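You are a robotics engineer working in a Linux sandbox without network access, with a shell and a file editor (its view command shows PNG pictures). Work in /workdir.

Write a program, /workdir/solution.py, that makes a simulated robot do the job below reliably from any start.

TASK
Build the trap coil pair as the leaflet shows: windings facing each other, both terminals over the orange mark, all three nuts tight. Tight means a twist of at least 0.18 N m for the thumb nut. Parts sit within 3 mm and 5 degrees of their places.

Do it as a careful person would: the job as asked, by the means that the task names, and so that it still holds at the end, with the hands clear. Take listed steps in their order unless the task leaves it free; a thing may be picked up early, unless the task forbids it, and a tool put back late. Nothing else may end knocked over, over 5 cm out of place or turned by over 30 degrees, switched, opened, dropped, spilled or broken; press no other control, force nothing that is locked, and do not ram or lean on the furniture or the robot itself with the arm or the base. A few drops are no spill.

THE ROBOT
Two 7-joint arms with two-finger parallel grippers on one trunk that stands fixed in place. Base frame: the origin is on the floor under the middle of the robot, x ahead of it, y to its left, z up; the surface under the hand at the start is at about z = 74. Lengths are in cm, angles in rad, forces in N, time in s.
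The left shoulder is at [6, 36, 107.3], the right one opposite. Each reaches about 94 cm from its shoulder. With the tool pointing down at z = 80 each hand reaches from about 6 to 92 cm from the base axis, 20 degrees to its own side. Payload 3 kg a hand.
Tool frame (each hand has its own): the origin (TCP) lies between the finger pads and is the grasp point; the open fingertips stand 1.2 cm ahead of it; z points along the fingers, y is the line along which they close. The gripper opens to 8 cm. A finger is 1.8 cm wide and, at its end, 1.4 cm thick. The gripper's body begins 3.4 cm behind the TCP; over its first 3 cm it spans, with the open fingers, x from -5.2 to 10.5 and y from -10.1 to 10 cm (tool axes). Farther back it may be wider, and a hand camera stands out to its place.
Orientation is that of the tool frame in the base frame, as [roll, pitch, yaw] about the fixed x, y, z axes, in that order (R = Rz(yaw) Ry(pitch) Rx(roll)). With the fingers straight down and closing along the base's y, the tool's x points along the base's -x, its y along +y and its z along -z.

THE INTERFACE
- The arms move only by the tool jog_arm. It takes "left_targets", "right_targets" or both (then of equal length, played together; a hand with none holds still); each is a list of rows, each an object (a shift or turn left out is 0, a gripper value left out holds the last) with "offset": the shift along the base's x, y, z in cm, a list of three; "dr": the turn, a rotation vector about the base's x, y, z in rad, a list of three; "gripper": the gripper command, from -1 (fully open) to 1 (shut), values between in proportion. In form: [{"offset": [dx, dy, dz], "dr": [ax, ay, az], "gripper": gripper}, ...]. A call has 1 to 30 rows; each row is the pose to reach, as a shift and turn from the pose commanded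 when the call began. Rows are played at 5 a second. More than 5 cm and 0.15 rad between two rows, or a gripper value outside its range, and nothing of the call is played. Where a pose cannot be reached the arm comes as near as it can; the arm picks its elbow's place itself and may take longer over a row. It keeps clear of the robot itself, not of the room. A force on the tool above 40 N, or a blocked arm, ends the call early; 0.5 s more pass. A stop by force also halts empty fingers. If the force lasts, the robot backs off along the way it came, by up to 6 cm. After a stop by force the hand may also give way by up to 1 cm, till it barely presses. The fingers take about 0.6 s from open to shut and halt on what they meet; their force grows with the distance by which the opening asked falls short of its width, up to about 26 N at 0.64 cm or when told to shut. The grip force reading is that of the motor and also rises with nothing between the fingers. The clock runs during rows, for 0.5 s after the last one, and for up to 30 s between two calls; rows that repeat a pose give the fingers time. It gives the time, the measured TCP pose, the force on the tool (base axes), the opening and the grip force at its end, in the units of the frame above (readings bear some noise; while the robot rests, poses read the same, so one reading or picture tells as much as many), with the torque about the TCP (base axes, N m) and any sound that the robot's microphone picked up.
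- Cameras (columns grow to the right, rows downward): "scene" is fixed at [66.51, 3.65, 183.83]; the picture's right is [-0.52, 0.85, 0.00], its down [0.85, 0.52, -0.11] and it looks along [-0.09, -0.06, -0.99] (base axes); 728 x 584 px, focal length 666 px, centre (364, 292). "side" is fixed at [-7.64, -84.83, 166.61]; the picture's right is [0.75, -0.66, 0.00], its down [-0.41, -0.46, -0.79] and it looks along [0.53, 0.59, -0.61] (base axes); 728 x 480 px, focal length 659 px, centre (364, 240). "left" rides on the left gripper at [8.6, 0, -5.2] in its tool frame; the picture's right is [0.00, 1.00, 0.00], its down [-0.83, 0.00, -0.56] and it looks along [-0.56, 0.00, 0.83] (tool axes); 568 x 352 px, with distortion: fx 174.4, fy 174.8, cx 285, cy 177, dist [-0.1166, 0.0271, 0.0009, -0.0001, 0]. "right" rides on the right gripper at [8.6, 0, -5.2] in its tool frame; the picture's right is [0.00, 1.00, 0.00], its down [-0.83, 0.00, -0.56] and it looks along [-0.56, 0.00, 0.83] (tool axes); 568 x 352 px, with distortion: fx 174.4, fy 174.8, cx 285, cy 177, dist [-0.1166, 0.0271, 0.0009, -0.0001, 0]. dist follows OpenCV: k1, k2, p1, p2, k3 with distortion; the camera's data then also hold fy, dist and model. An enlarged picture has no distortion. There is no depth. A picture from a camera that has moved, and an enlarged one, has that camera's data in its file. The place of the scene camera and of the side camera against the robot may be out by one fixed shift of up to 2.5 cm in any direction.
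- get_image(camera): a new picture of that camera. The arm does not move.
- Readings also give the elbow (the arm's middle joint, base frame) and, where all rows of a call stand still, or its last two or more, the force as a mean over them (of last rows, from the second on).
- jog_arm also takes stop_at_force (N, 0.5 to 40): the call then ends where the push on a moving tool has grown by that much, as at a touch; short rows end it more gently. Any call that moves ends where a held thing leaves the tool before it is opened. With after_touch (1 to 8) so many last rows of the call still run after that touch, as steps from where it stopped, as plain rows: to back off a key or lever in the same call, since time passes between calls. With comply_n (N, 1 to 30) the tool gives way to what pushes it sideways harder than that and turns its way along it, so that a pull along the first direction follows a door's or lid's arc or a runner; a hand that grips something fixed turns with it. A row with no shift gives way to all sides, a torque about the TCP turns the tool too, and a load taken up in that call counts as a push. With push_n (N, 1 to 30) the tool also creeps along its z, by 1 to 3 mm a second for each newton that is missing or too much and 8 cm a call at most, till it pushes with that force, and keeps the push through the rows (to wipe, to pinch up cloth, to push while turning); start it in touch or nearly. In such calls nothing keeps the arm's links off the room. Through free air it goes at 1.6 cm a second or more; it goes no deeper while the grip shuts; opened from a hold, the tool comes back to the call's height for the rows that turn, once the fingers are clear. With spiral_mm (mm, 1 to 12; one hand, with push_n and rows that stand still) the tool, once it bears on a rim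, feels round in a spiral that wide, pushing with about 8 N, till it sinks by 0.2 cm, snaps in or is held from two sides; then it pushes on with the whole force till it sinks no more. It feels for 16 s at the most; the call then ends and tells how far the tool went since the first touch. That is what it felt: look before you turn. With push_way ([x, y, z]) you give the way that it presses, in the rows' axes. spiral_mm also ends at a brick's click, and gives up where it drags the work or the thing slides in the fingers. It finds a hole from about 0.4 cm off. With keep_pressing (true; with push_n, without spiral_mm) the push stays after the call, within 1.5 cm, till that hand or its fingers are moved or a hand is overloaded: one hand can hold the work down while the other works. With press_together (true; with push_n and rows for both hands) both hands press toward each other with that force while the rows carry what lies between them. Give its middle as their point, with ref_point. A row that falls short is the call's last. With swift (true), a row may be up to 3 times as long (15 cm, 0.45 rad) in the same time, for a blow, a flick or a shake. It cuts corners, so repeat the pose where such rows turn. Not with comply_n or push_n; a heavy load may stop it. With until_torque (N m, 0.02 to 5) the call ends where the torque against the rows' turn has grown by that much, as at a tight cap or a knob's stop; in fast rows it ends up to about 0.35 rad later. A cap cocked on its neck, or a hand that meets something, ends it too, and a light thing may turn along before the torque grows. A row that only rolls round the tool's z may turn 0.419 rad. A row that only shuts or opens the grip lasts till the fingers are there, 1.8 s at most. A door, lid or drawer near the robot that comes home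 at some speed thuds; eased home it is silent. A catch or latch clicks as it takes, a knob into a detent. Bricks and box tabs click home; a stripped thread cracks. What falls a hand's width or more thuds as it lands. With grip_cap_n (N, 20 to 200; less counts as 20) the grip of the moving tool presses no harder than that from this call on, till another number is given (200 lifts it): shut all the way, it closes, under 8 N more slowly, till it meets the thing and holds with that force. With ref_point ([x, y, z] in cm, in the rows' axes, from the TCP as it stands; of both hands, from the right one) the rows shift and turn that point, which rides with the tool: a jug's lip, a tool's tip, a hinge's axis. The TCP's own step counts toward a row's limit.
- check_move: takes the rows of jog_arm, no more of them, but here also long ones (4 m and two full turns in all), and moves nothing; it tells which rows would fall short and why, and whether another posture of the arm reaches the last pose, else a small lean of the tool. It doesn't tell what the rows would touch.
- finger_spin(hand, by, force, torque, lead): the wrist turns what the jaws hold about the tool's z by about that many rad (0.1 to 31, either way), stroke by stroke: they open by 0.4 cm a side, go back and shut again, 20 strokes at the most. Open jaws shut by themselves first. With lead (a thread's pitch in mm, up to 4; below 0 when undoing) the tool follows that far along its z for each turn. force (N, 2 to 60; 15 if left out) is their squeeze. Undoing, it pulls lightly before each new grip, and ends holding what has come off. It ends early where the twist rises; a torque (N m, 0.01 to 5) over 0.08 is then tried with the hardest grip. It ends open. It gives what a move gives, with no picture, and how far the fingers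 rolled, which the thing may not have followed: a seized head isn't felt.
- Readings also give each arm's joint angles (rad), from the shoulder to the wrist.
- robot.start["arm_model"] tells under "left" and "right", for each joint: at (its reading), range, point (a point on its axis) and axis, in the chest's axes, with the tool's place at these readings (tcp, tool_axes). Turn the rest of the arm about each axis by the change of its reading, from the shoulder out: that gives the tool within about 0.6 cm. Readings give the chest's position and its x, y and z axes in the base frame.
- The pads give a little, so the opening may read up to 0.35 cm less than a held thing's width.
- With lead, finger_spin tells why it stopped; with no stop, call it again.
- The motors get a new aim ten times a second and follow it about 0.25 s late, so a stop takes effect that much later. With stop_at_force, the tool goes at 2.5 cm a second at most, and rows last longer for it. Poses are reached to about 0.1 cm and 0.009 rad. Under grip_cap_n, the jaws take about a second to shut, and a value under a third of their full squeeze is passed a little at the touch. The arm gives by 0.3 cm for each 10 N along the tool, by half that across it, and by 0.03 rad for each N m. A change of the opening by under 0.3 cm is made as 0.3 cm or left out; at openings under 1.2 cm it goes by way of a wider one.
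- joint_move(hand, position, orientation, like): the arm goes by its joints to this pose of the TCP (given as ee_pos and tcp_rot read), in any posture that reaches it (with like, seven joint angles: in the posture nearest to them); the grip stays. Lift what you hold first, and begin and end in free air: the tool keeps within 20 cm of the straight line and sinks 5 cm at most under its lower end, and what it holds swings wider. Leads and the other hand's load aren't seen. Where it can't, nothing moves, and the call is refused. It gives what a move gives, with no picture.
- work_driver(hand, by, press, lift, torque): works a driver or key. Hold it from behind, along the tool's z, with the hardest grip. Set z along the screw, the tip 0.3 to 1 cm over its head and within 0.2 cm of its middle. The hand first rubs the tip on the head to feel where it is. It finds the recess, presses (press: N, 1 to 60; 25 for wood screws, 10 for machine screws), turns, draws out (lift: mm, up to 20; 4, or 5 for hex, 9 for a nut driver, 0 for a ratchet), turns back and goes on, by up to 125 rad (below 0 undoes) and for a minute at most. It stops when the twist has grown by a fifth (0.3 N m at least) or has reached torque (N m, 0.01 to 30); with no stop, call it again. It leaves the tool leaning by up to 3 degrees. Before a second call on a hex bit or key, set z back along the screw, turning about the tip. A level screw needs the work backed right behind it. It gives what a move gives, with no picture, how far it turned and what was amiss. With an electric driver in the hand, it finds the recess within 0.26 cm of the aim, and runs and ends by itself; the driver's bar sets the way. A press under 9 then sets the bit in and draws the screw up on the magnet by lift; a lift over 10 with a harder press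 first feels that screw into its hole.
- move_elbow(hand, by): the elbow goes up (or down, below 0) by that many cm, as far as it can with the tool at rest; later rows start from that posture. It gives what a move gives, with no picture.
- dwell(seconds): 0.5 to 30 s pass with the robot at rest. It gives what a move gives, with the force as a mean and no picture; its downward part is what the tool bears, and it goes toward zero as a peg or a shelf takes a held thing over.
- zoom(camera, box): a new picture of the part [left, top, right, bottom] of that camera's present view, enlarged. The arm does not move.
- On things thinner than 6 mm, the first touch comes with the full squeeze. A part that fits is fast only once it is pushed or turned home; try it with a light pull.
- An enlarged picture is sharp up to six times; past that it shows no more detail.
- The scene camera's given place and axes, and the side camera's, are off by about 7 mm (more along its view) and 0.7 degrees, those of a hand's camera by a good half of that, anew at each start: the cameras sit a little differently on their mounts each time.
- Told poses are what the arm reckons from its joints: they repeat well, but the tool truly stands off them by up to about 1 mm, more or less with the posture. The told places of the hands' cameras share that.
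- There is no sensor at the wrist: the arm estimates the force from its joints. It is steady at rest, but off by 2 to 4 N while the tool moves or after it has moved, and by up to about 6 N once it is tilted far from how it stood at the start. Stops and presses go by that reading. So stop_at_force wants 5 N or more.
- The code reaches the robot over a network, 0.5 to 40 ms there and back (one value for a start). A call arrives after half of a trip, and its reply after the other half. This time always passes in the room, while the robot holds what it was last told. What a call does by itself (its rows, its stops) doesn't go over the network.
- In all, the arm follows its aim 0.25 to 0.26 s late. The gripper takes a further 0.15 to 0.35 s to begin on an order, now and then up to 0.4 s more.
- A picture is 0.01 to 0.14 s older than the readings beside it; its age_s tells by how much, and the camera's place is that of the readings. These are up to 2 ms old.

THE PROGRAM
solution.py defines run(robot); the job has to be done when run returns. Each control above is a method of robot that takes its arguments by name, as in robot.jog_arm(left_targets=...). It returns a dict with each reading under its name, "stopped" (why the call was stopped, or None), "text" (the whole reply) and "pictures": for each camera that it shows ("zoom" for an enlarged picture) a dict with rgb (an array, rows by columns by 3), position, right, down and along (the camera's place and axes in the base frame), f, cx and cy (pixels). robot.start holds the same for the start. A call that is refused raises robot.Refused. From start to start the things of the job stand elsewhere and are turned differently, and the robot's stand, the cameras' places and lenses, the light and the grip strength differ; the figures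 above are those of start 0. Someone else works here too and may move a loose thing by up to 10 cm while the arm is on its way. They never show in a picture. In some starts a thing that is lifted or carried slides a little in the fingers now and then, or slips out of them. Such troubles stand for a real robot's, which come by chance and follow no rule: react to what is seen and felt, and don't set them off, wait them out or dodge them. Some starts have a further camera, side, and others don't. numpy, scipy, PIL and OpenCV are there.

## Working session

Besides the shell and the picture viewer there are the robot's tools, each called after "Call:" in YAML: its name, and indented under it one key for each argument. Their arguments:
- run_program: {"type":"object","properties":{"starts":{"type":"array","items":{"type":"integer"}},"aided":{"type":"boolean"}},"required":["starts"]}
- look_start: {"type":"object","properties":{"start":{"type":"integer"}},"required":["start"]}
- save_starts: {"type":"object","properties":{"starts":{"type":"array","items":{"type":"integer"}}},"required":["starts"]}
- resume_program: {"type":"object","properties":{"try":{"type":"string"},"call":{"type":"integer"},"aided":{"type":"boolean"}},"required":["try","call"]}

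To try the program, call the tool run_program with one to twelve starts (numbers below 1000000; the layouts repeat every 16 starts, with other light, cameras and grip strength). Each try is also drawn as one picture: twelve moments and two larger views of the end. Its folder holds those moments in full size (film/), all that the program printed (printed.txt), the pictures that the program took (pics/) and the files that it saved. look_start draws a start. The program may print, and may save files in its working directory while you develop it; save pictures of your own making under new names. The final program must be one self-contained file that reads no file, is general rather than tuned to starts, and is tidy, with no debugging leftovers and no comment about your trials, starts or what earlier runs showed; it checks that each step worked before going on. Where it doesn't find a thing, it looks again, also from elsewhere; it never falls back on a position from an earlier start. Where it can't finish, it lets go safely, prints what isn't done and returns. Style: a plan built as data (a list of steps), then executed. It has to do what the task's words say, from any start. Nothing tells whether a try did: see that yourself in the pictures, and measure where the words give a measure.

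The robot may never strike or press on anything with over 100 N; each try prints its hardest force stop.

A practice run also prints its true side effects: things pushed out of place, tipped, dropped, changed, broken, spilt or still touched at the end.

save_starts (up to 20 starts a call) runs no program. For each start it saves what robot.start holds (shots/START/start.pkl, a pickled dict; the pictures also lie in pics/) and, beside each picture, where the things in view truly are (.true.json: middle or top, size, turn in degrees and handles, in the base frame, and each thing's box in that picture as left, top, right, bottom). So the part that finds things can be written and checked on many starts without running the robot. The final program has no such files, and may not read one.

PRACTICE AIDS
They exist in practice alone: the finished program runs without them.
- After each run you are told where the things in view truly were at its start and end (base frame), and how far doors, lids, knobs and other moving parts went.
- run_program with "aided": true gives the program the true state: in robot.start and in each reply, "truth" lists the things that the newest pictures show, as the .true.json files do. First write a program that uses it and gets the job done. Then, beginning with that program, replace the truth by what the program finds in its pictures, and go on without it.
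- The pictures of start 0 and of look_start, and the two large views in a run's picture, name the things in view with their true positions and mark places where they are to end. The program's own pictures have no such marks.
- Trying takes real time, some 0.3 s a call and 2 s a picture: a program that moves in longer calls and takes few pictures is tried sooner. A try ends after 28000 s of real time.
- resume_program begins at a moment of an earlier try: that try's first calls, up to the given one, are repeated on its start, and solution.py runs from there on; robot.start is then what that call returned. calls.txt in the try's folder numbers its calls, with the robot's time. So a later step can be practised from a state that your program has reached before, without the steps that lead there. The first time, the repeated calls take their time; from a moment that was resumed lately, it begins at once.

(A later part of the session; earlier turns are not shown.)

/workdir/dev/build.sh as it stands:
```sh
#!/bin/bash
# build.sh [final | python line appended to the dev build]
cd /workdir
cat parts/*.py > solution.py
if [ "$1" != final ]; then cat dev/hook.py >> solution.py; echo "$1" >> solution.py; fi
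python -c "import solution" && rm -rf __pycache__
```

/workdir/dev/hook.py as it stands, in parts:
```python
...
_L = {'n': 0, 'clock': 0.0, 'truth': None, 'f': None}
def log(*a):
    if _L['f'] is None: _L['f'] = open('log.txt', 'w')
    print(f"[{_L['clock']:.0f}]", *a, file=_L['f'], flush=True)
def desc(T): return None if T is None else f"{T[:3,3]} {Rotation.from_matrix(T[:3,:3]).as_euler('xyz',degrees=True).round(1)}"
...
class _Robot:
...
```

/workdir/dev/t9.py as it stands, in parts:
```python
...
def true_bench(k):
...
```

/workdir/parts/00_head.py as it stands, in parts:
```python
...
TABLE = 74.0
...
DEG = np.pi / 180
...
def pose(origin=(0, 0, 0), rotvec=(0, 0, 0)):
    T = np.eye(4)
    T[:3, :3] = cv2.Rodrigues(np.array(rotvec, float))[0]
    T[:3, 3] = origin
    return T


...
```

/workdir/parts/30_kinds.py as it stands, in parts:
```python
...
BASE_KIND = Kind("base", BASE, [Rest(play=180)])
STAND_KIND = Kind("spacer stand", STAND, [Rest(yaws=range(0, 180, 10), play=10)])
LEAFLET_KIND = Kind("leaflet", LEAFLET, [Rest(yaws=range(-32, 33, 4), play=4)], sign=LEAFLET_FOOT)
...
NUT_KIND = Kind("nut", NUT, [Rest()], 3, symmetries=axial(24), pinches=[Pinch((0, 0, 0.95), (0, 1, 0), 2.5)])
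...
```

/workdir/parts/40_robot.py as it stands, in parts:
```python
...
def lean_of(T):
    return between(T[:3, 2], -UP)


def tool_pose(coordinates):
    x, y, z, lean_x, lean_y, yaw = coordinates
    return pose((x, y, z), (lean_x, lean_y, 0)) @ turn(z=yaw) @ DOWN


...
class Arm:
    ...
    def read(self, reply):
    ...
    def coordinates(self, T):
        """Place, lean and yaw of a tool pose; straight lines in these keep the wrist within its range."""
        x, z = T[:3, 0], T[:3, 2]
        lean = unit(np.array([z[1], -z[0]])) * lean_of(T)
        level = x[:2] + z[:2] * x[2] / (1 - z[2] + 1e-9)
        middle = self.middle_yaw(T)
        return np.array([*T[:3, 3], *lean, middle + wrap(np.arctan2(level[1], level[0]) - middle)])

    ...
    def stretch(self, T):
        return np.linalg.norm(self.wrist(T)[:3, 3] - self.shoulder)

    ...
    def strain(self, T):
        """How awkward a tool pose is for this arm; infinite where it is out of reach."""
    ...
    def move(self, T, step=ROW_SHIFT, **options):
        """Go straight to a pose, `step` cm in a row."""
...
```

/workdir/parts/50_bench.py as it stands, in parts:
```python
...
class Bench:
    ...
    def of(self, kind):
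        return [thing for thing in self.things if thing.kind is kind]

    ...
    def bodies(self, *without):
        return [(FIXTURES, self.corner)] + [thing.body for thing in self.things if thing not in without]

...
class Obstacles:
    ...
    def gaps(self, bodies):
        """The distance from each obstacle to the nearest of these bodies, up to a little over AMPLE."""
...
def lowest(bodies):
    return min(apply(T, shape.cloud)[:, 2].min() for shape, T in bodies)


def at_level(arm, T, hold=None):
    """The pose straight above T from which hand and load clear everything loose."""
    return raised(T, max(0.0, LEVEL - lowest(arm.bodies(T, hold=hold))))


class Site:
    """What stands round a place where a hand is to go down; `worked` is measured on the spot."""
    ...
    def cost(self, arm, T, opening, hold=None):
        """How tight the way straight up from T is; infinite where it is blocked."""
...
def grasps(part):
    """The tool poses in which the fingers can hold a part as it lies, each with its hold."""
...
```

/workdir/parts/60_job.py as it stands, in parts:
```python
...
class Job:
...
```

```bash
cd /workdir && grep -E "pick|best_move|==" runs/013_start7/log.txt | cut -c1-200 | head -16; grep -E "calibrate_" runs/013_start7/log.txt | cut -c1-100 | head -12; grep -E "measure_assembly" runs/013_start7/log.txt | cut -c1-100 | head -3
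cat > dev/exp1.py <<'EOF'
def run(robot):
    robot = _Robot(robot); job = Job(robot); _L['job'] = job
    L, R = job.arms
    def show(tag, arm):
        r = robot.dwell(seconds=0.5); log(tag, arm.side[0], arm.coordinates(arm.tool), 'q', np.array(r[arm.side + '_joint angles']), 'elbow', r[arm.side + '_elbow'])
    def go(arm, *c):
        try: arm.move(tool_pose(c))
        except Exception as e: log('ERR', e)
        show('at', arm)
    for arm in job.arms:
        s = arm.sign
        show('start', arm)
        for k in range(2):
            go(arm, 40, 52 * s, 104, 0, 0, np.pi)
            go(arm, 74, 22 * s, 90, 0, 0, np.pi - s)
            go(arm, 55, -8 * s, 92, 0, 0, np.pi - 1.2 * s)
            go(arm, 40, 52 * s, 104, 0, 0, np.pi)
            go(arm, 45, 25 * s, 90, 0, 0, np.pi - s)
            go(arm, 45, 25 * s, 90, 0, 0, np.pi + s)
            go(arm, 60, 0, 90, 0.3, 0.3, np.pi - 2.5 * s)
        go(arm, 40, 52 * s, 104, 0, 0, np.pi)
        r = robot.move_elbow(hand=arm.side, by=10); arm.read(r); log(r['text'][-200:]); show('elbow', arm)
        r = robot.joint_move(hand=arm.side, position=[40, 52 * s, 104], orientation=[np.pi, 0, np.pi], like=[-0.44, -0.5, 0, 2.5, 0, 1.0, -0.44]); arm.read(r); log(r['text'][-200:]); show('joint', arm)
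        go(arm, 74, 22 * s, 90, 0, 0, np.pi - s)
        go(arm, 55, -8 * s, 92, 0, 0, np.pi - 1.2 * s)
        go(arm, 40, 52 * s, 104, 0, 0, np.pi)
    for k in range(8):
        r = robot.dwell(seconds=0.5); log('noise', r['left_ft_torque'], r['right_ft_torque'], r['right_ft_force'])
    for k in range(4):
        r = robot.dwell(seconds=3); log('noise3', r['left_ft_torque'], r['right_ft_torque'], r['right_ft_force'])
    log(r['text'])
EOF
dev/build.sh "$(cat dev/exp1.py)"
```

```text
[0] == calibrate the left camera
[25] == calibrate the right camera
[48] == align the scene camera
[53] == put on the lower coil
[53] best_move 3.1s cost 3.7 checks 32
[53] pick left lower coil [59.37 18.74 74.  ] [  0.    0.  121.8] tool [61.   15.53 75.95  0.08 -0.15  0.48]
[112] == put on the cell
[117] best_move 0.3s cost 0.7 checks 39
[117] pick right cell [47.39  2.9  74.  ] [ 0.   0.  36.8] tool [47.42  2.86 79.2   0.14  0.1   5.35]
[161] == put on spacer 1
[170] best_move 1.3s cost 0.6 checks 43
[170] pick left spacer [74.05 22.58 74.8 ] [  0.    0.  108.9] tool [74.05 22.58 80.6   0.   -0.    2.16]
[187] == making safe
[207] == put on spacer 1
[211] best_move 1.3s cost 0.6 checks 69
[211] pick left spacer [63.01 16.   74.  ] [0. 0. 0.] tool [63.01 16.   79.8   0.   -0.    1.83]
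[10]  fit 003_calibrate_lower_coil [59.03 19.02 74.23] [ -0.1  -0.6 121.2] d[-0.74 -1.13  0.23] r[ 0
[14]  fit 004_calibrate_lower_coil [59.62 19.07 74.24] [ -0.2   0.1 121.5] d[0.59 0.05 0.24] r[ 0.  
[16]  fit 005_calibrate_lower_coil [59.59 19.07 74.24] [ -0.2   0.2 121.5] d[0.56 0.05 0.24] r[-0.  
[23]  fit 006_calibrate_lower_coil [59.12 18.39 74.17] [  1.7   0.6 121.5] d[ 0.09 -0.63  0.17] r[-1
[25]  fit 007_calibrate_lower_coil [59.11 18.41 74.23] [  0.4  -0.1 121.6] d[ 0.08 -0.61  0.23] r[-0
[33]  fit 011_calibrate_upper_coil [ 61.67 -22.97  74.08] [  0.1   0.2 -98.2] d[-0.65 -0.3   0.08] r
[37]  fit 012_calibrate_upper_coil [ 62.14 -22.97  74.1 ] [  0.   -0.1 -98.2] d[ 0.47 -0.01  0.1 ] r
[38]  fit 013_calibrate_upper_coil [ 62.16 -22.97  74.1 ] [  0.    0.  -98.2] d[ 0.49 -0.01  0.1 ] r
[46]  fit 014_calibrate_upper_coil [ 61.62 -23.42  74.01] [ -0.4  -0.1 -98. ] d[-0.05 -0.46  0.01] r
[48]  fit 015_calibrate_upper_coil [ 61.64 -23.42  74.05] [ -0.3  -0.1 -98. ] d[-0.03 -0.45  0.05] r
[92]  fit 034_measure_assembly [64.63 -3.43 74.  ] [   0.     0.  -104.2] d[-0.11  0.1   0.  ] r[ 0.
[142]  fit 042_measure_assembly [64.81 -3.54 74.  ] [   0.    0. -104.] d[ 0.07 -0.02  0.  ] r[ 0.  
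```

Call:
run_program:
  starts: [7]
  aided: true

```text
start 7: the program ran to its end; ended at 227 s after 102 calls; force stops 0; side effects: none; picture: runs/014_start7/film.png
truly, at the start (base frame, cm): coil base middle [65.1, -3.6, 79.2], turned -104.0 degrees; trap coil middle [58.9, 18.5, 74.9], turned 122.0 degrees; science cell middle [47.3, 3.0, 76.8], turned 35.0 degrees; trap coil middle [62.2, -23.2, 74.9], turned 82.0 degrees; coil spacer middle [74.0, 22.6, 77.9], turned -71.0 degrees; coil spacer middle [75.5, 18.0, 77.9], turned -71.0 degrees; coil spacer middle [77.1, 13.5, 77.9], turned -71.0 degrees; thumb nut middle [45.6, -10.4, 74.7], turned -145.0 degrees; thumb nut middle [74.2, -20.9, 74.7], turned -147.0 degrees; thumb nut middle [78.8, -10.4, 74.7], turned 87.0 degrees; green plug middle [63.1, 35.2, 74.6], turned -90.0 degrees; spacer stand middle [75.5, 18.0, 75.1], turned -71.0 degrees; green plug middle [63.1, 41.8, 74.6], turned -90.0 degrees; green patch lead middle [52.1, 38.5, 74.3]; red plug middle [63.1, 49.2, 74.6], turned -90.0 degrees
truly, at the end (base frame, cm): coil base middle [65.1, -3.6, 79.2], turned -104.0 degrees; trap coil middle [58.9, 18.5, 74.9], turned 122.0 degrees; science cell middle [47.3, 3.0, 76.8], turned 35.0 degrees; trap coil middle [62.2, -23.2, 74.9], turned 82.0 degrees; coil spacer middle [74.0, 22.6, 77.9], turned -71.0 degrees; coil spacer middle [75.5, 18.0, 77.9], turned -71.0 degrees; coil spacer middle [77.1, 13.5, 77.9], turned -71.0 degrees; thumb nut middle [45.6, -10.4, 74.7], turned -145.0 degrees; thumb nut middle [74.2, -20.9, 74.7], turned -147.0 degrees; thumb nut middle [78.8, -10.4, 74.7], turned 87.0 degrees; red patch lead middle [52.1, 52.5, 74.3];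 green patch lead middle [52.1, 38.5, 74.3]; red plug middle [63.1, 49.2, 74.6], turned -90.0 degrees; red plug middle [63.1, 55.8, 74.6], turned -90.0 degrees; green plug middle [63.1, 41.8, 74.6], turned -90.0 degrees; green plug middle [63.1, 35.2, 74.6], turned -90.0 degrees
```

```bash
cd /workdir && cut -c1-220 runs/014_start7/log.txt
```

```text
[1] start l [ 63.11  24.38 110.08   0.     0.     3.14] q [ 0.14  0.09  0.07  1.89 -0.01  1.17  0.2 ] elbow [16.68, 34.0, 138.09]
[5] at l [ 39.99  52.   104.03   0.     0.     3.14] q [-0.16 -0.52 -0.27  2.65 -0.16  1.   -0.31] elbow [-2.9, 36.82, 138.69]
[10] at l [73.96 21.93 89.89  0.    0.01  2.14] q [ 0.19  0.64  0.01  1.6  -0.01  0.91 -0.79] elbow [30.9, 31.01, 127.8]
[14] at l [55.03 -7.9  92.05 -0.   -0.    1.94] q [ 0.58  0.5   0.17  1.77 -0.11  0.87 -0.4 ] elbow [23.89, 22.7, 131.11]
[19] at l [ 39.99  51.98 104.06   0.    -0.01   3.14] q [-0.08 -0.53 -0.35  2.65 -0.21  1.   -0.27] elbow [-3.58, 38.09, 138.51]
[23] at l [45.   24.95 89.99  0.    0.01  2.14] q [ 0.43 -0.1  -0.15  2.7  -0.03  0.54 -0.7 ] elbow [11.1, 35.11, 139.49]
[28] at l [45.07 25.04 89.97 -0.    0.    4.14] q [ 0.27 -0.1  -0.    2.71  0.    0.53  1.27] elbow [10.99, 34.6, 139.5]
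[37] at l [59.98  0.01 90.05  0.3   0.29  0.64] q [ 0.35  0.79  0.36  1.33 -0.31  1.49 -1.74] elbow [31.21, 23.59, 123.98]
[45] at l [ 40.06  52.03 103.99  -0.     0.01   3.14] q [-0.31 -0.49 -0.12  2.65 -0.07  0.99 -0.39] elbow [-1.7, 34.6, 139.0]
[50] at l [73.99 21.94 90.   -0.    0.    2.15] q [ 0.07  0.64  0.15  1.6  -0.11  0.91 -0.73] elbow [31.21, 32.91, 127.82]
[54] at l [54.98 -7.95 92.02  0.   -0.    1.94] q [ 0.46  0.52  0.3   1.77 -0.2   0.88 -0.35] elbow [25.02, 23.8, 130.88]
[59] at l [ 40.05  52.   104.02  -0.     0.     3.14] q [-0.23 -0.5  -0.2   2.65 -0.12  0.99 -0.34] elbow [-2.32, 35.78, 138.89]
[63] at l [45.   24.92 90.   -0.01 -0.01  2.14] q [ 0.26 -0.1   0.02  2.71  0.01  0.53 -0.74] elbow [10.8, 34.6, 139.6]
[68] at l [45.01 25.07 89.99 -0.    0.    4.14] q [ 0.12 -0.1   0.16  2.71  0.04  0.54  1.24] elbow [10.8, 34.11, 139.62]
[77] at l [59.93 -0.01 89.98  0.3   0.3   0.64] q [ 0.25  0.84  0.52  1.31 -0.41  1.53 -1.68] elbow [32.3, 24.98, 123.2]
[85] at l [ 40.04  52.01 104.    -0.01   0.     3.15] q [-0.48 -0.49  0.04  2.65  0.03  0.99 -0.46] elbow [-0.7, 32.1, 138.99]
[86] joint angles: [0.093, 0.047, -0.002, 2.044, 0.0, 1.051, 0.087]
right_elbow: [15.71, -35.11, 138.51]
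chest position: [-0.01, 0.01, 107.3]
chest axes: [[1.0, 0.0, 0.0], [0.0, 1.0, 0.0], [0.0, 0.0, 1.0]]
[87] elbow l [ 40.02  52.   104.01  -0.01   0.     3.14] q [-0.48 -0.49  0.04  2.65  0.03  0.99 -0.46] elbow [-0.7, 32.1, 138.99]
[87] [0.093, 0.047, -0.002, 2.044, 0.0, 1.051, 0.087]
right_elbow: [15.71, -35.11, 138.51]
chest position: [-0.02, 0.03, 107.3]
chest axes: [[1.0, 0.0, 0.0001], [0.0, 1.0, -0.0002], [-0.0001, 0.0002, 1.0]]
[88] joint l [ 40.    52.03 104.01  -0.01   0.     3.14] q [-0.52 -0.5   0.08  2.65  0.05  0.99 -0.48] elbow [-0.4, 31.5, 138.99]
[93] at l [73.99 21.94 89.97  0.   -0.01  2.14] q [-0.07  0.66  0.34  1.6  -0.26  0.92 -0.65] elbow [31.68, 35.2, 127.51]
[97] at l [54.97 -7.99 92.03 -0.   -0.    1.94] q [ 0.29  0.56  0.5   1.76 -0.33  0.9  -0.27] elbow [26.69, 25.6, 130.32]
[102] at l [ 40.03  51.99 103.98   0.     0.     3.14] q [-0.43 -0.49 -0.01  2.65 -0.01  0.99 -0.44] elbow [-1.0, 32.81, 138.99]
[103] start r [ 61.76 -30.97 105.86   0.     0.     3.15] q [ 0.09  0.05 -0.    2.04  0.    1.05  0.09] elbow [15.71, -35.11, 138.51]
[107] at r [ 39.97 -51.98 104.     0.    -0.     3.14] q [-0.16 -0.52 -0.27  2.65 -0.16  0.99 -0.32] elbow [-2.9, -36.82, 138.7]
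[112] at r [ 73.96 -21.97  89.95   0.    -0.     4.14] q [ 0.18  0.63  0.02  1.61 -0.01  0.9  -0.79] elbow [30.8, -31.19, 128.0]
[116] at r [55.04  8.   92.02 -0.   -0.    4.34] q [ 0.57  0.51  0.18  1.77 -0.12  0.88 -0.39] elbow [24.12, -22.62, 131.0]
[121] at r [ 40.01 -52.05 104.08   0.     0.     3.14] q [-0.08 -0.53 -0.35  2.65 -0.21  1.   -0.28] elbow [-3.41, -38.09, 138.51]
[125] at r [ 45.02 -24.98  89.98  -0.    -0.     4.14] q [ 0.43 -0.1  -0.15  2.71 -0.04  0.53 -0.7 ] elbow [10.99, -35.09, 139.6]
[130] at r [ 45.02 -25.03  89.97  -0.    -0.01   2.14] q [ 0.27 -0.1   0.01  2.71 -0.    0.52  1.27] elbow [10.89, -34.6, 139.62]
[139] at r [60.   -0.1  89.95  0.3   0.3   5.64] q [ 0.13  0.61  0.42  1.72  0.2   0.98 -2.13] elbow [29.7, -29.48, 128.81]
[147] at r [ 39.94 -51.99 104.03  -0.     0.     3.15] q [-0.45 -0.5   0.01  2.65  0.    0.99 -0.45] elbow [-1.0, -32.5, 138.98]
[151] at r [ 74.01 -21.92  89.93   0.     0.     4.14] q [-0.03  0.65  0.28  1.6  -0.21  0.92 -0.68] elbow [31.5, -34.39, 127.61]
[155] at r [55.07  7.93 92.07  0.   -0.    4.34] q [ 0.36  0.54  0.42  1.77 -0.27  0.89 -0.3 ] elbow [26.01, -24.89, 130.6]
[161] at r [ 39.96 -51.99 104.     0.     0.01   3.14] q [-0.35 -0.5  -0.08  2.65 -0.05  0.99 -0.4 ] elbow [-1.59, -33.89, 139.0]
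[164] at r [ 45.07 -24.93  90.    -0.     0.     4.13] q [ 0.12 -0.1   0.16  2.7   0.03  0.54 -0.74] elbow [10.81, -34.12, 139.5]
[170] at r [ 44.98 -25.09  90.02  -0.     0.     2.14] q [-0.01 -0.1   0.3   2.71  0.05  0.54  1.23] elbow [10.6, -33.59, 139.6]
[179] at r [60.02  0.03 89.96  0.3   0.3   5.64] q [-0.13  0.72  0.74  1.72 -0.07  0.97 -1.96] elbow [31.91, -33.89, 127.01]
[186] at r [ 39.99 -52.03 103.96  -0.    -0.     3.15] q [-0.85 -0.54  0.39  2.65  0.24  1.01 -0.62] elbow [2.1, -26.7, 138.39]
[188] .4, -29.91, 138.91]
right hand out of reach, approached as far as the arm can: row 1
chest position: [-0.02, -0.01, 107.3]
chest axes: [[1.0, 0.0, 0.0001], [0.0, 1.0, 0.0002], [-0.0001, -0.0002, 1.0]]
[189] elbow r [ 39.97 -52.06 103.92   0.    -0.     3.14] q [-0.64 -0.5   0.19  2.65  0.11  0.99 -0.53] elbow [0.4, -29.81, 138.91]
[190] int angles: [-0.527, -0.497, 0.086, 2.653, 0.051, 0.986, -0.475]
right_elbow: [-0.5, -31.4, 139.01]
chest position: [-0.01, 0.01, 107.3]
chest axes: [[1.0, 0.0, 0.0], [0.0, 1.0, 0.0], [0.0, 0.0, 1.0]]
[190] joint r [ 40.01 -51.97 103.97   0.    -0.     3.14] q [-0.53 -0.5   0.09  2.65  0.05  0.99 -0.47] elbow [-0.38, -31.4, 138.99]
[195] at r [ 73.98 -21.99  89.98  -0.    -0.     4.14] q [-0.08  0.66  0.34  1.6  -0.26  0.92 -0.65] elbow [31.71, -35.19, 127.5]
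[199] at r [54.94  8.   92.03  0.    0.    4.35] q [ 0.29  0.56  0.5   1.76 -0.33  0.9  -0.27] elbow [26.7, -25.72, 130.3]
[204] at r [ 40.03 -52.06 104.     0.    -0.     3.14] q [-0.44 -0.49 -0.01  2.65  0.    0.99 -0.44] elbow [-1.01, -32.81, 138.99]
[205] noise [0.14, -0.16, 0.0] [0.07, 0.12, -0.03] [2.0, -0.7, -0.2]
[206] noise [0.14, -0.16, 0.0] [0.07, 0.12, -0.02] [1.9, -0.7, -0.2]
[208] noise [0.14, -0.17, -0.01] [0.07, 0.12, -0.02] [2.0, -0.7, -0.2]
[208] noise [0.14, -0.15, -0.01] [0.06, 0.12, -0.02] [2.0, -0.7, -0.2]
[210] noise [0.14, -0.16, -0.01] [0.07, 0.12, -0.02] [1.9, -0.7, -0.2]
[211] noise [0.14, -0.15, -0.01] [0.06, 0.12, -0.02] [1.9, -0.7, -0.2]
[212] noise [0.14, -0.15, 0.0] [0.07, 0.13, -0.02] [2.0, -0.7, -0.2]
[213] noise [0.13, -0.15, 0.0] [0.07, 0.13, -0.02] [2.0, -0.7, -0.2]
[216] noise3 [0.14, -0.15, 0.0] [0.07, 0.13, -0.03] [2.0, -0.6, -0.2]
[220] noise3 [0.14, -0.15, 0.0] [0.07, 0.12, -0.03] [1.9, -0.7, -0.2]
[223] noise3 [0.13, -0.14, 0.0] [0.08, 0.12, -0.03] [2.0, -0.7, -0.2]
[227] noise3 [0.13, -0.15, 0.0] [0.07, 0.13, -0.04] [2.0, -0.6, -0.2]
[227] clock: 226.7
left_ee_pos: [40.02, 52.01, 103.98]
left_tcp_rot: [3.141, -0.004, 3.14]
left_ft_force: [-0.7, -0.4, -0.1]
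left_mean force: [-0.7, -0.42, -0.11]
left_ft_torque: [0.13, -0.15, 0.0]
left_opening: 7.99
left_grasp_force: 0.1
left_joint angles: [-0.431, -0.494, -0.007, 2.649, -0.005, 0.988, -0.436]
left_elbow: [-1.0, 32.81, 138.99]
right_ee_pos: [40.04, -52.05, 104.0]
right_tcp_rot: [3.138, 0.002, 3.138]
right_ft_force: [2.0, -0.6, -0.2]
right_mean force: [2.01, -0.66, -0.2]
right_ft_torque: [0.07, 0.13, -0.04]
right_opening: 7.99
right_grasp_force: 0.1
right_joint angles: [-0.438, -0.494, -0.005, 2.651, 0.002, 0.986, -0.44]
right_elbow: [-1.01, -32.81, 138.99]
chest position: [-0.01, 0.01, 107.3]
chest axes: [[1.0, 0.0, 0.0], [0.0, 1.0, 0.0], [0.0, 0.0, 1.0]]
```

```bash
cd /workdir/dev && cat > t10.py <<'EOF'
from t9 import *
k=int(sys.argv[1]); b=true_bench(k); job=Job(R(k)); job.bench=b
for a in job.arms: a.tool=a.home
print(b.corner[:3,3],[(t.kind.name,desc(t.pose)) for t in b.things])
nut=max(b.of(NUT_KIND),key=lambda t:t.pose[0,3])
b.things=[t for t in b.things if t.kind in (BASE_KIND,LEAFLET_KIND,STAND_KIND) or t is nut]
site=Site(b,nut)
for T,h in grasps(nut):
    for a in job.arms:
        if a.side=='right' and a.stretch(T)<72:
            top=at_level(a,T,h)
            print(a.coordinates(T).round(2),'lean',round(lean_of(T)/DEG),'str',a.stretch(T).round(1),a.stretch(top).round(1),'strain',np.round(a.strain(T),1),'cost',np.round(site.cost(a,T,4,h),1),[round(lowest([x])-TABLE,1) for x in a.bodies(T,4)],site.others.gaps(a.bodies(T,4)).round(1),site.others.gaps(a.bodies(top,4)).round(1))
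EOF
python t10.py 1
```

```text
[ 50. -43.  74.] [('base', ([71.61, -8.4, 74.0], [0.0, 0.0, -79.0])), ('lower coil', ([64.61, 17.3, 74.0], [0.0, 0.0, -102.0])), ('cell', ([80.5, -25.0, 74.0], [0.0, 0.0, 114.0])), ('upper coil', ([61.21, -28.61, 74.0], [0.0, 0.0, -100.0])), ('spacer', ([80.8, 16.4, 74.8], [0.0, 0.0, 0.0])), ('spacer', ([83.0, 12.1, 74.8], [0.0, 0.0, 0.0])), ('spacer', ([85.1, 7.8, 74.8], [0.0, 0.0, 0.0])), ('nut', ([86.0, -10.1, 74.0], [0.0, 0.0, 0.0])), ('nut', ([72.0, 5.7, 74.0], [0.0, 0.0, 0.0])), ('nut', ([55.6, -9.9, 74.0], [0.0, 0.0, 0.0]))]
[ 85.9  -10.1   75.69   0.    -0.35   3.14] lean 20 str 70.6 69.0 strain 1.8 cost 2.9 [np.float64(2.8), np.float64(11.0), np.float64(0.3)] [2.  0.5] [2. 2.]
[ 85.85 -10.1   75.74   0.    -0.52   3.14] lean 30 str 68.7 66.6 strain 2.5 cost inf [np.float64(0.9), np.float64(7.2), np.float64(0.3)] [ 2.  -1.4] [2. 2.]
[ 85.81 -10.1   75.75   0.    -0.7    3.14] lean 40 str 67.6 64.8 strain 3.7 cost inf [np.float64(-1.0), np.float64(3.1), np.float64(0.2)] [ 2.  -2.3] [2. 2.]
[ 85.78 -10.1   75.73  -0.    -0.8    3.14] lean 46 str 67.2 63.9 strain 4.8 cost inf [np.float64(-2.1), np.float64(0.5), np.float64(0.2)] [ 2.  -2.4] [2. 2.]
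[ 85.77 -10.1   75.7   -0.    -0.89   3.14] lean 51 str 67.1 63.4 strain 5.8 cost inf [np.float64(-3.0), np.float64(-1.6), np.float64(0.2)] [ 2.  -2.5] [2. 2.]
[ 85.9  -10.13  75.69   0.09  -0.34   3.4 ] lean 20 str 70.3 68.7 strain 1.7 cost 2.3 [np.float64(2.8), np.float64(12.0), np.float64(0.3)] [2.  0.7] [2. 2.]
[ 85.86 -10.14  75.74   0.14  -0.51   3.4 ] lean 30 str 68.4 66.3 strain 2.4 cost inf [np.float64(0.9), np.float64(8.8), np.float64(0.3)] [ 2.  -1.2] [2. 2.]
[ 85.81 -10.15  75.75   0.18  -0.67   3.4 ] lean 40 str 67.3 64.4 strain 3.7 cost inf [np.float64(-1.0), np.float64(5.3), np.float64(0.2)] [ 2.  -2.5] [2. 2.]
[ 85.79 -10.16  75.73   0.21  -0.78   3.4 ] lean 46 str 67.1 63.6 strain 4.7 cost inf [np.float64(-2.1), np.float64(3.0), np.float64(0.2)] [ 2.  -2.5] [2. 2.]
[ 85.77 -10.16  75.7    0.23  -0.86   3.4 ] lean 51 str 67.2 63.1 strain 5.7 cost inf [np.float64(-3.0), np.float64(0.7), np.float64(0.2)] [ 2.  -2.2] [2. 2.]
[ 85.91 -10.15  75.69   0.17  -0.3    3.67] lean 20 str 70.4 68.9 strain 1.7 cost inf [np.float64(2.8), np.float64(11.3), np.float64(0.3)] [ 2.  -0.5] [2. 2.]
[ 85.87 -10.17  75.74   0.26  -0.45   3.67] lean 30 str 68.5 66.4 strain 2.4 cost inf [np.float64(0.9), np.float64(7.7), np.float64(0.3)] [ 2.  -2.3] [2. 2.]
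[ 85.83 -10.2   75.75   0.35  -0.6    3.67] lean 40 str 67.4 64.6 strain 3.7 cost inf [np.float64(-1.0), np.float64(3.7), np.float64(0.2)] [ 2.  -2.3] [2. 2.]
[ 85.81 -10.21  75.73   0.4   -0.7    3.67] lean 46 str 67.2 63.7 strain 4.7 cost inf [np.float64(-2.1), np.float64(1.0), np.float64(0.2)] [ 2.  -2.3] [2. 2.]
[ 85.8  -10.22  75.7    0.45  -0.77   3.67] lean 51 str 67.1 63.2 strain 5.7 cost inf [np.float64(-3.0), np.float64(-1.4), np.float64(0.2)] [ 2.  -1.9] [2. 2.]
[ 85.93 -10.17  75.69   0.25  -0.25   3.93] lean 20 str 70.9 69.4 strain inf cost inf [np.float64(2.8), np.float64(10.6), np.float64(0.3)] [ 2.  -1.8] [2. 2.]
[ 85.89 -10.21  75.74   0.37  -0.37   3.93] lean 30 str 69.1 67.2 strain 2.5 cost inf [np.float64(0.9), np.float64(6.8), np.float64(0.3)] [ 2.  -1.6] [2. 2.]
[ 85.86 -10.24  75.75   0.49  -0.49   3.93] lean 40 str 68.0 65.4 strain 3.7 cost inf [np.float64(-1.0), np.float64(2.8), np.float64(0.2)] [ 2.  -1.6] [2. 2.]
[ 85.85 -10.25  75.73   0.57  -0.57   3.93] lean 46 str 67.6 64.5 strain 4.8 cost inf [np.float64(-2.1), np.float64(0.5), np.float64(0.2)] [ 2.  -1.7] [2. 2.]
[ 85.84 -10.26  75.7    0.63  -0.63   3.93] lean 51 str 67.3 63.9 strain 5.7 cost inf [np.float64(-3.0), np.float64(-1.2), np.float64(0.2)] [ 2. -2.] [2. 2.]
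[ 85.95 -10.19  75.69   0.3   -0.17   4.19] lean 20 str 71.8 70.4 strain inf cost inf [np.float64(2.8), np.float64(10.4), np.float64(0.3)] [ 2.  -1.6] [2. 2.]
[ 85.92 -10.23  75.74   0.45  -0.26   4.19] lean 30 str 70.3 68.5 strain 2.7 cost inf [np.float64(0.9), np.float64(6.9), np.float64(0.3)] [ 2. -1.] [2. 2.]
[ 85.9  -10.27  75.75   0.6   -0.35   4.19] lean 40 str 69.2 66.9 strain 3.9 cost inf [np.float64(-1.0), np.float64(3.4), np.float64(0.2)] [ 2.  -0.6] [2. 2.]
[ 85.89 -10.29  75.73   0.7   -0.4    4.19] lean 46 str 68.8 66.1 strain 4.9 cost inf [np.float64(-2.1), np.float64(1.5), np.float64(0.2)] [ 2.  -0.3] [2. 2.]
[ 85.88 -10.3   75.7    0.77  -0.45   4.19] lean 51 str 68.5 65.5 strain 5.9 cost inf [np.float64(-3.0), np.float64(0.1), np.float64(0.2)] [ 2.  -0.1] [2. 2.]
[ 85.96 -10.24  75.74   0.51  -0.14   4.45] lean 30 str 71.9 70.4 strain inf cost 3.1 [np.float64(0.9), np.float64(7.4), np.float64(0.3)] [2.  0.7] [2. 2.]
[ 85.95 -10.29  75.75   0.67  -0.18   4.45] lean 40 str 71.2 69.3 strain inf cost inf [np.float64(-1.0), np.float64(4.3), np.float64(0.2)] [2.  1.4] [2. 2.]
[ 85.94 -10.31  75.73   0.78  -0.21   4.45] lean 46 str 71.0 68.7 strain inf cost inf [np.float64(-2.1), np.float64(2.6), np.float64(0.2)] [2.  1.2] [2. 2.]
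[ 85.94 -10.33  75.7    0.86  -0.23   4.45] lean 51 str 70.9 68.3 strain inf cost inf [np.float64(-3.0), np.float64(1.3), np.float64(0.2)] [2. 1.] [2. 2.]
[ 85.87 -10.02  75.74  -0.26  -0.45   5.76] lean 30 str 70.9 69.2 strain inf cost inf [np.float64(3.1), np.float64(7.1), np.float64(0.3)] [ 2.  -2.3] [2. 2.]
[ 85.83 -10.    75.75  -0.35  -0.6    5.76] lean 40 str 69.9 67.8 strain 4.2 cost inf [np.float64(1.9), np.float64(3.8), np.float64(0.2)] [ 2.  -3.2] [2. 2.]
[85.81 -9.99 75.73 -0.4  -0.7   5.76] lean 46 str 69.5 67.2 strain 5.2 cost inf [np.float64(1.1), np.float64(2.0), np.float64(0.2)] [ 2.  -2.7] [2. 2.]
[85.8  -9.98 75.7  -0.45 -0.77  5.76] lean 51 str 69.3 66.8 strain 6.2 cost inf [np.float64(0.5), np.float64(0.6), np.float64(0.2)] [ 2.  -2.5] [2. 2.]
[ 85.9  -10.07  75.69  -0.09  -0.34   6.02] lean 20 str 71.2 69.8 strain inf cost inf [np.float64(4.2), np.float64(10.5), np.float64(0.3)] [2.  0.3] [2. 2.]
[ 85.86 -10.06  75.74  -0.14  -0.51   6.02] lean 30 str 69.5 67.6 strain 2.8 cost inf [np.float64(3.1), np.float64(6.8), np.float64(0.3)] [ 2.  -2.3] [2. 2.]
[ 85.81 -10.05  75.75  -0.18  -0.67   6.02] lean 40 str 68.4 66.0 strain 4.1 cost inf [np.float64(1.9), np.float64(2.9), np.float64(0.2)] [ 2.  -1.6] [2. 2.]
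[ 85.79 -10.04  75.73  -0.21  -0.78   6.02] lean 46 str 67.9 65.3 strain 5.1 cost inf [np.float64(1.1), np.float64(0.8), np.float64(0.2)] [ 2.  -2.1] [2. 2.]
[ 85.77 -10.04  75.7   -0.23  -0.86   6.02] lean 51 str 67.7 64.7 strain 6.1 cost inf [np.float64(0.5), np.float64(-0.7), np.float64(0.2)] [ 2.  -2.4] [2. 2.]
[ 85.9  -10.1   75.69  -0.    -0.35   6.28] lean 20 str 70.6 69.0 strain 2.2 cost 2.9 [np.float64(4.2), np.float64(11.0), np.float64(0.3)] [2.  0.5] [2. 2.]
[ 85.85 -10.1   75.74  -0.    -0.52   6.28] lean 30 str 68.7 66.6 strain 2.9 cost inf [np.float64(3.1), np.float64(7.2), np.float64(0.3)] [ 2.  -1.4] [2. 2.]
[ 85.81 -10.1   75.75  -0.    -0.7    6.28] lean 40 str 67.6 64.9 strain 4.2 cost inf [np.float64(1.9), np.float64(3.1), np.float64(0.2)] [ 2.  -2.3] [2. 2.]
[ 85.78 -10.1   75.73  -0.    -0.8    6.28] lean 46 str 67.2 64.2 strain 5.3 cost inf [np.float64(1.1), np.float64(0.5), np.float64(0.2)] [ 2.  -2.4] [2. 2.]
[ 85.77 -10.1   75.7   -0.    -0.89   6.28] lean 51 str 67.1 63.6 strain 6.3 cost inf [np.float64(0.5), np.float64(-1.6), np.float64(0.2)] [ 2.  -2.5] [2. 2.]
[ 85.9  -10.13  75.69   0.09  -0.34   6.54] lean 20 str 70.3 68.7 strain 2.4 cost 2.3 [np.float64(4.2), np.float64(12.0), np.float64(0.3)] [2.  0.7] [2. 2.]
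[ 85.86 -10.14  75.74   0.14  -0.51   6.54] lean 30 str 68.4 66.3 strain 3.2 cost inf [np.float64(3.1), np.float64(8.8), np.float64(0.3)] [ 2.  -1.2] [2. 2.]
[ 85.81 -10.15  75.75   0.18  -0.67   6.54] lean 40 str 67.3 64.5 strain 4.6 cost inf [np.float64(1.9), np.float64(5.3), np.float64(0.2)] [ 2.  -2.5] [2. 2.]
[ 85.79 -10.16  75.73   0.21  -0.78   6.54] lean 46 str 67.1 63.9 strain 5.7 cost inf [np.float64(1.1), np.float64(3.0), np.float64(0.2)] [ 2.  -2.5] [2. 2.]
[ 85.77 -10.16  75.7    0.23  -0.86   6.54] lean 51 str 67.2 63.7 strain inf cost inf [np.float64(0.5), np.float64(0.7), np.float64(0.2)] [ 2.  -2.2] [2. 2.]
[ 85.91 -10.15  75.69   0.17  -0.3    6.81] lean 20 str 70.4 68.9 strain inf cost inf [np.float64(4.2), np.float64(11.3), np.float64(0.3)] [ 2.  -0.5] [2. 2.]
[ 85.87 -10.17  75.74   0.26  -0.45   6.81] lean 30 str 68.5 66.4 strain inf cost inf [np.float64(3.1), np.float64(7.7), np.float64(0.3)] [ 2.  -2.3] [2. 2.]
[ 85.83 -10.2   75.75   0.35  -0.6    6.81] lean 40 str 67.4 64.7 strain inf cost inf [np.float64(1.9), np.float64(3.7), np.float64(0.2)] [ 2.  -2.3] [2. 2.]
[ 85.81 -10.21  75.73   0.4   -0.7    6.81] lean 46 str 67.2 64.1 strain inf cost inf [np.float64(1.1), np.float64(1.0), np.float64(0.2)] [ 2.  -2.3] [2. 2.]
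[ 85.8  -10.22  75.7    0.45  -0.77   6.81] lean 51 str 67.1 63.5 strain inf cost inf [np.float64(0.5), np.float64(-1.4), np.float64(0.2)] [ 2.  -1.9] [2. 2.]
[ 85.93 -10.17  75.69   0.25  -0.25   7.07] lean 20 str 70.9 69.4 strain inf cost inf [np.float64(4.2), np.float64(10.6), np.float64(0.3)] [ 2.  -1.8] [2. 2.]
[ 85.89 -10.21  75.74   0.37  -0.37   7.07] lean 30 str 69.1 67.2 strain inf cost inf [np.float64(3.1), np.float64(6.8), np.float64(0.3)] [ 2.  -1.6] [2. 2.]
[ 85.86 -10.24  75.75   0.49  -0.49   7.07] lean 40 str 68.0 65.5 strain inf cost inf [np.float64(1.9), np.float64(2.8), np.float64(0.2)] [ 2.  -1.6] [2. 2.]
[ 85.85 -10.25  75.73   0.57  -0.57   7.07] lean 46 str 67.6 64.8 strain inf cost inf [np.float64(1.1), np.float64(0.5), np.float64(0.2)] [ 2.  -1.7] [2. 2.]
[ 85.84 -10.26  75.7    0.63  -0.63   7.07] lean 51 str 67.3 64.1 strain inf cost inf [np.float64(0.5), np.float64(-1.2), np.float64(0.2)] [ 2. -2.] [2. 2.]
[ 85.95 -10.19  75.69   0.3   -0.17   1.05] lean 20 str 71.8 70.4 strain inf cost inf [np.float64(4.2), np.float64(10.4), np.float64(0.3)] [ 2.  -1.6] [2. 2.]
[ 85.92 -10.23  75.74   0.45  -0.26   1.05] lean 30 str 70.3 68.5 strain inf cost inf [np.float64(3.1), np.float64(6.9), np.float64(0.3)] [ 2. -1.] [2. 2.]
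[ 85.9  -10.27  75.75   0.6   -0.35   1.05] lean 40 str 69.2 67.0 strain inf cost inf [np.float64(1.9), np.float64(3.4), np.float64(0.2)] [ 2.  -0.6] [2. 2.]
[ 85.89 -10.29  75.73   0.7   -0.4    1.05] lean 46 str 68.8 66.3 strain inf cost inf [np.float64(1.1), np.float64(1.5), np.float64(0.2)] [ 2.  -0.3] [2. 2.]
[ 85.88 -10.3   75.7    0.77  -0.45   1.05] lean 51 str 68.5 65.9 strain inf cost inf [np.float64(0.5), np.float64(0.1), np.float64(0.2)] [ 2.  -0.1] [2. 2.]
[ 85.96 -10.24  75.74   0.51  -0.14   1.31] lean 30 str 71.9 70.4 strain inf cost inf [np.float64(3.1), np.float64(7.4), np.float64(0.3)] [2.  0.7] [2. 2.]
[ 85.95 -10.29  75.75   0.67  -0.18   1.31] lean 40 str 71.2 69.3 strain inf cost inf [np.float64(1.9), np.float64(4.3), np.float64(0.2)] [2.  1.4] [2. 2.]
[ 85.94 -10.31  75.73   0.78  -0.21   1.31] lean 46 str 71.0 68.9 strain inf cost inf [np.float64(1.1), np.float64(2.6), np.float64(0.2)] [2.  1.2] [2. 2.]
[ 85.94 -10.33  75.7    0.86  -0.23   1.31] lean 51 str 70.9 68.6 strain inf cost inf [np.float64(0.5), np.float64(1.3), np.float64(0.2)] [2. 1.] [2. 2.]
[ 85.87 -10.02  75.74  -0.26  -0.45   2.62] lean 30 str 70.9 69.2 strain inf cost inf [np.float64(0.9), np.float64(7.1), np.float64(0.3)] [ 2.  -2.3] [2. 2.]
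[ 85.83 -10.    75.75  -0.35  -0.6    2.62] lean 40 str 69.9 67.7 strain 4.4 cost inf [np.float64(-1.0), np.float64(3.8), np.float64(0.2)] [ 2.  -3.2] [2. 2.]
[85.81 -9.99 75.73 -0.4  -0.7   2.62] lean 46 str 69.5 67.0 strain 5.4 cost inf [np.float64(-2.1), np.float64(2.0), np.float64(0.2)] [ 2.  -2.7] [2. 2.]
[85.8  -9.98 75.7  -0.45 -0.77  2.62] lean 51 str 69.3 66.5 strain 6.4 cost inf [np.float64(-3.0), np.float64(0.6), np.float64(0.2)] [ 2.  -2.5] [2. 2.]
[ 85.9  -10.07  75.69  -0.09  -0.34   2.88] lean 20 str 71.2 69.8 strain inf cost inf [np.float64(2.8), np.float64(10.5), np.float64(0.3)] [ 2.  -0.4] [2. 2.]
[ 85.86 -10.06  75.74  -0.14  -0.51   2.88] lean 30 str 69.5 67.6 strain 2.7 cost inf [np.float64(0.9), np.float64(6.8), np.float64(0.3)] [ 2.  -2.3] [2. 2.]
[ 85.81 -10.05  75.75  -0.18  -0.67   2.88] lean 40 str 68.4 65.9 strain 4.0 cost inf [np.float64(-1.0), np.float64(2.9), np.float64(0.2)] [ 2.  -1.6] [2. 2.]
[ 85.79 -10.04  75.73  -0.21  -0.78   2.88] lean 46 str 67.9 65.0 strain 5.0 cost inf [np.float64(-2.1), np.float64(0.8), np.float64(0.2)] [ 2.  -2.1] [2. 2.]
[ 85.77 -10.04  75.7   -0.23  -0.86   2.88] lean 51 str 67.7 64.4 strain 6.0 cost inf [np.float64(-3.0), np.float64(-0.7), np.float64(0.2)] [ 2.  -2.4] [2. 2.]
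```

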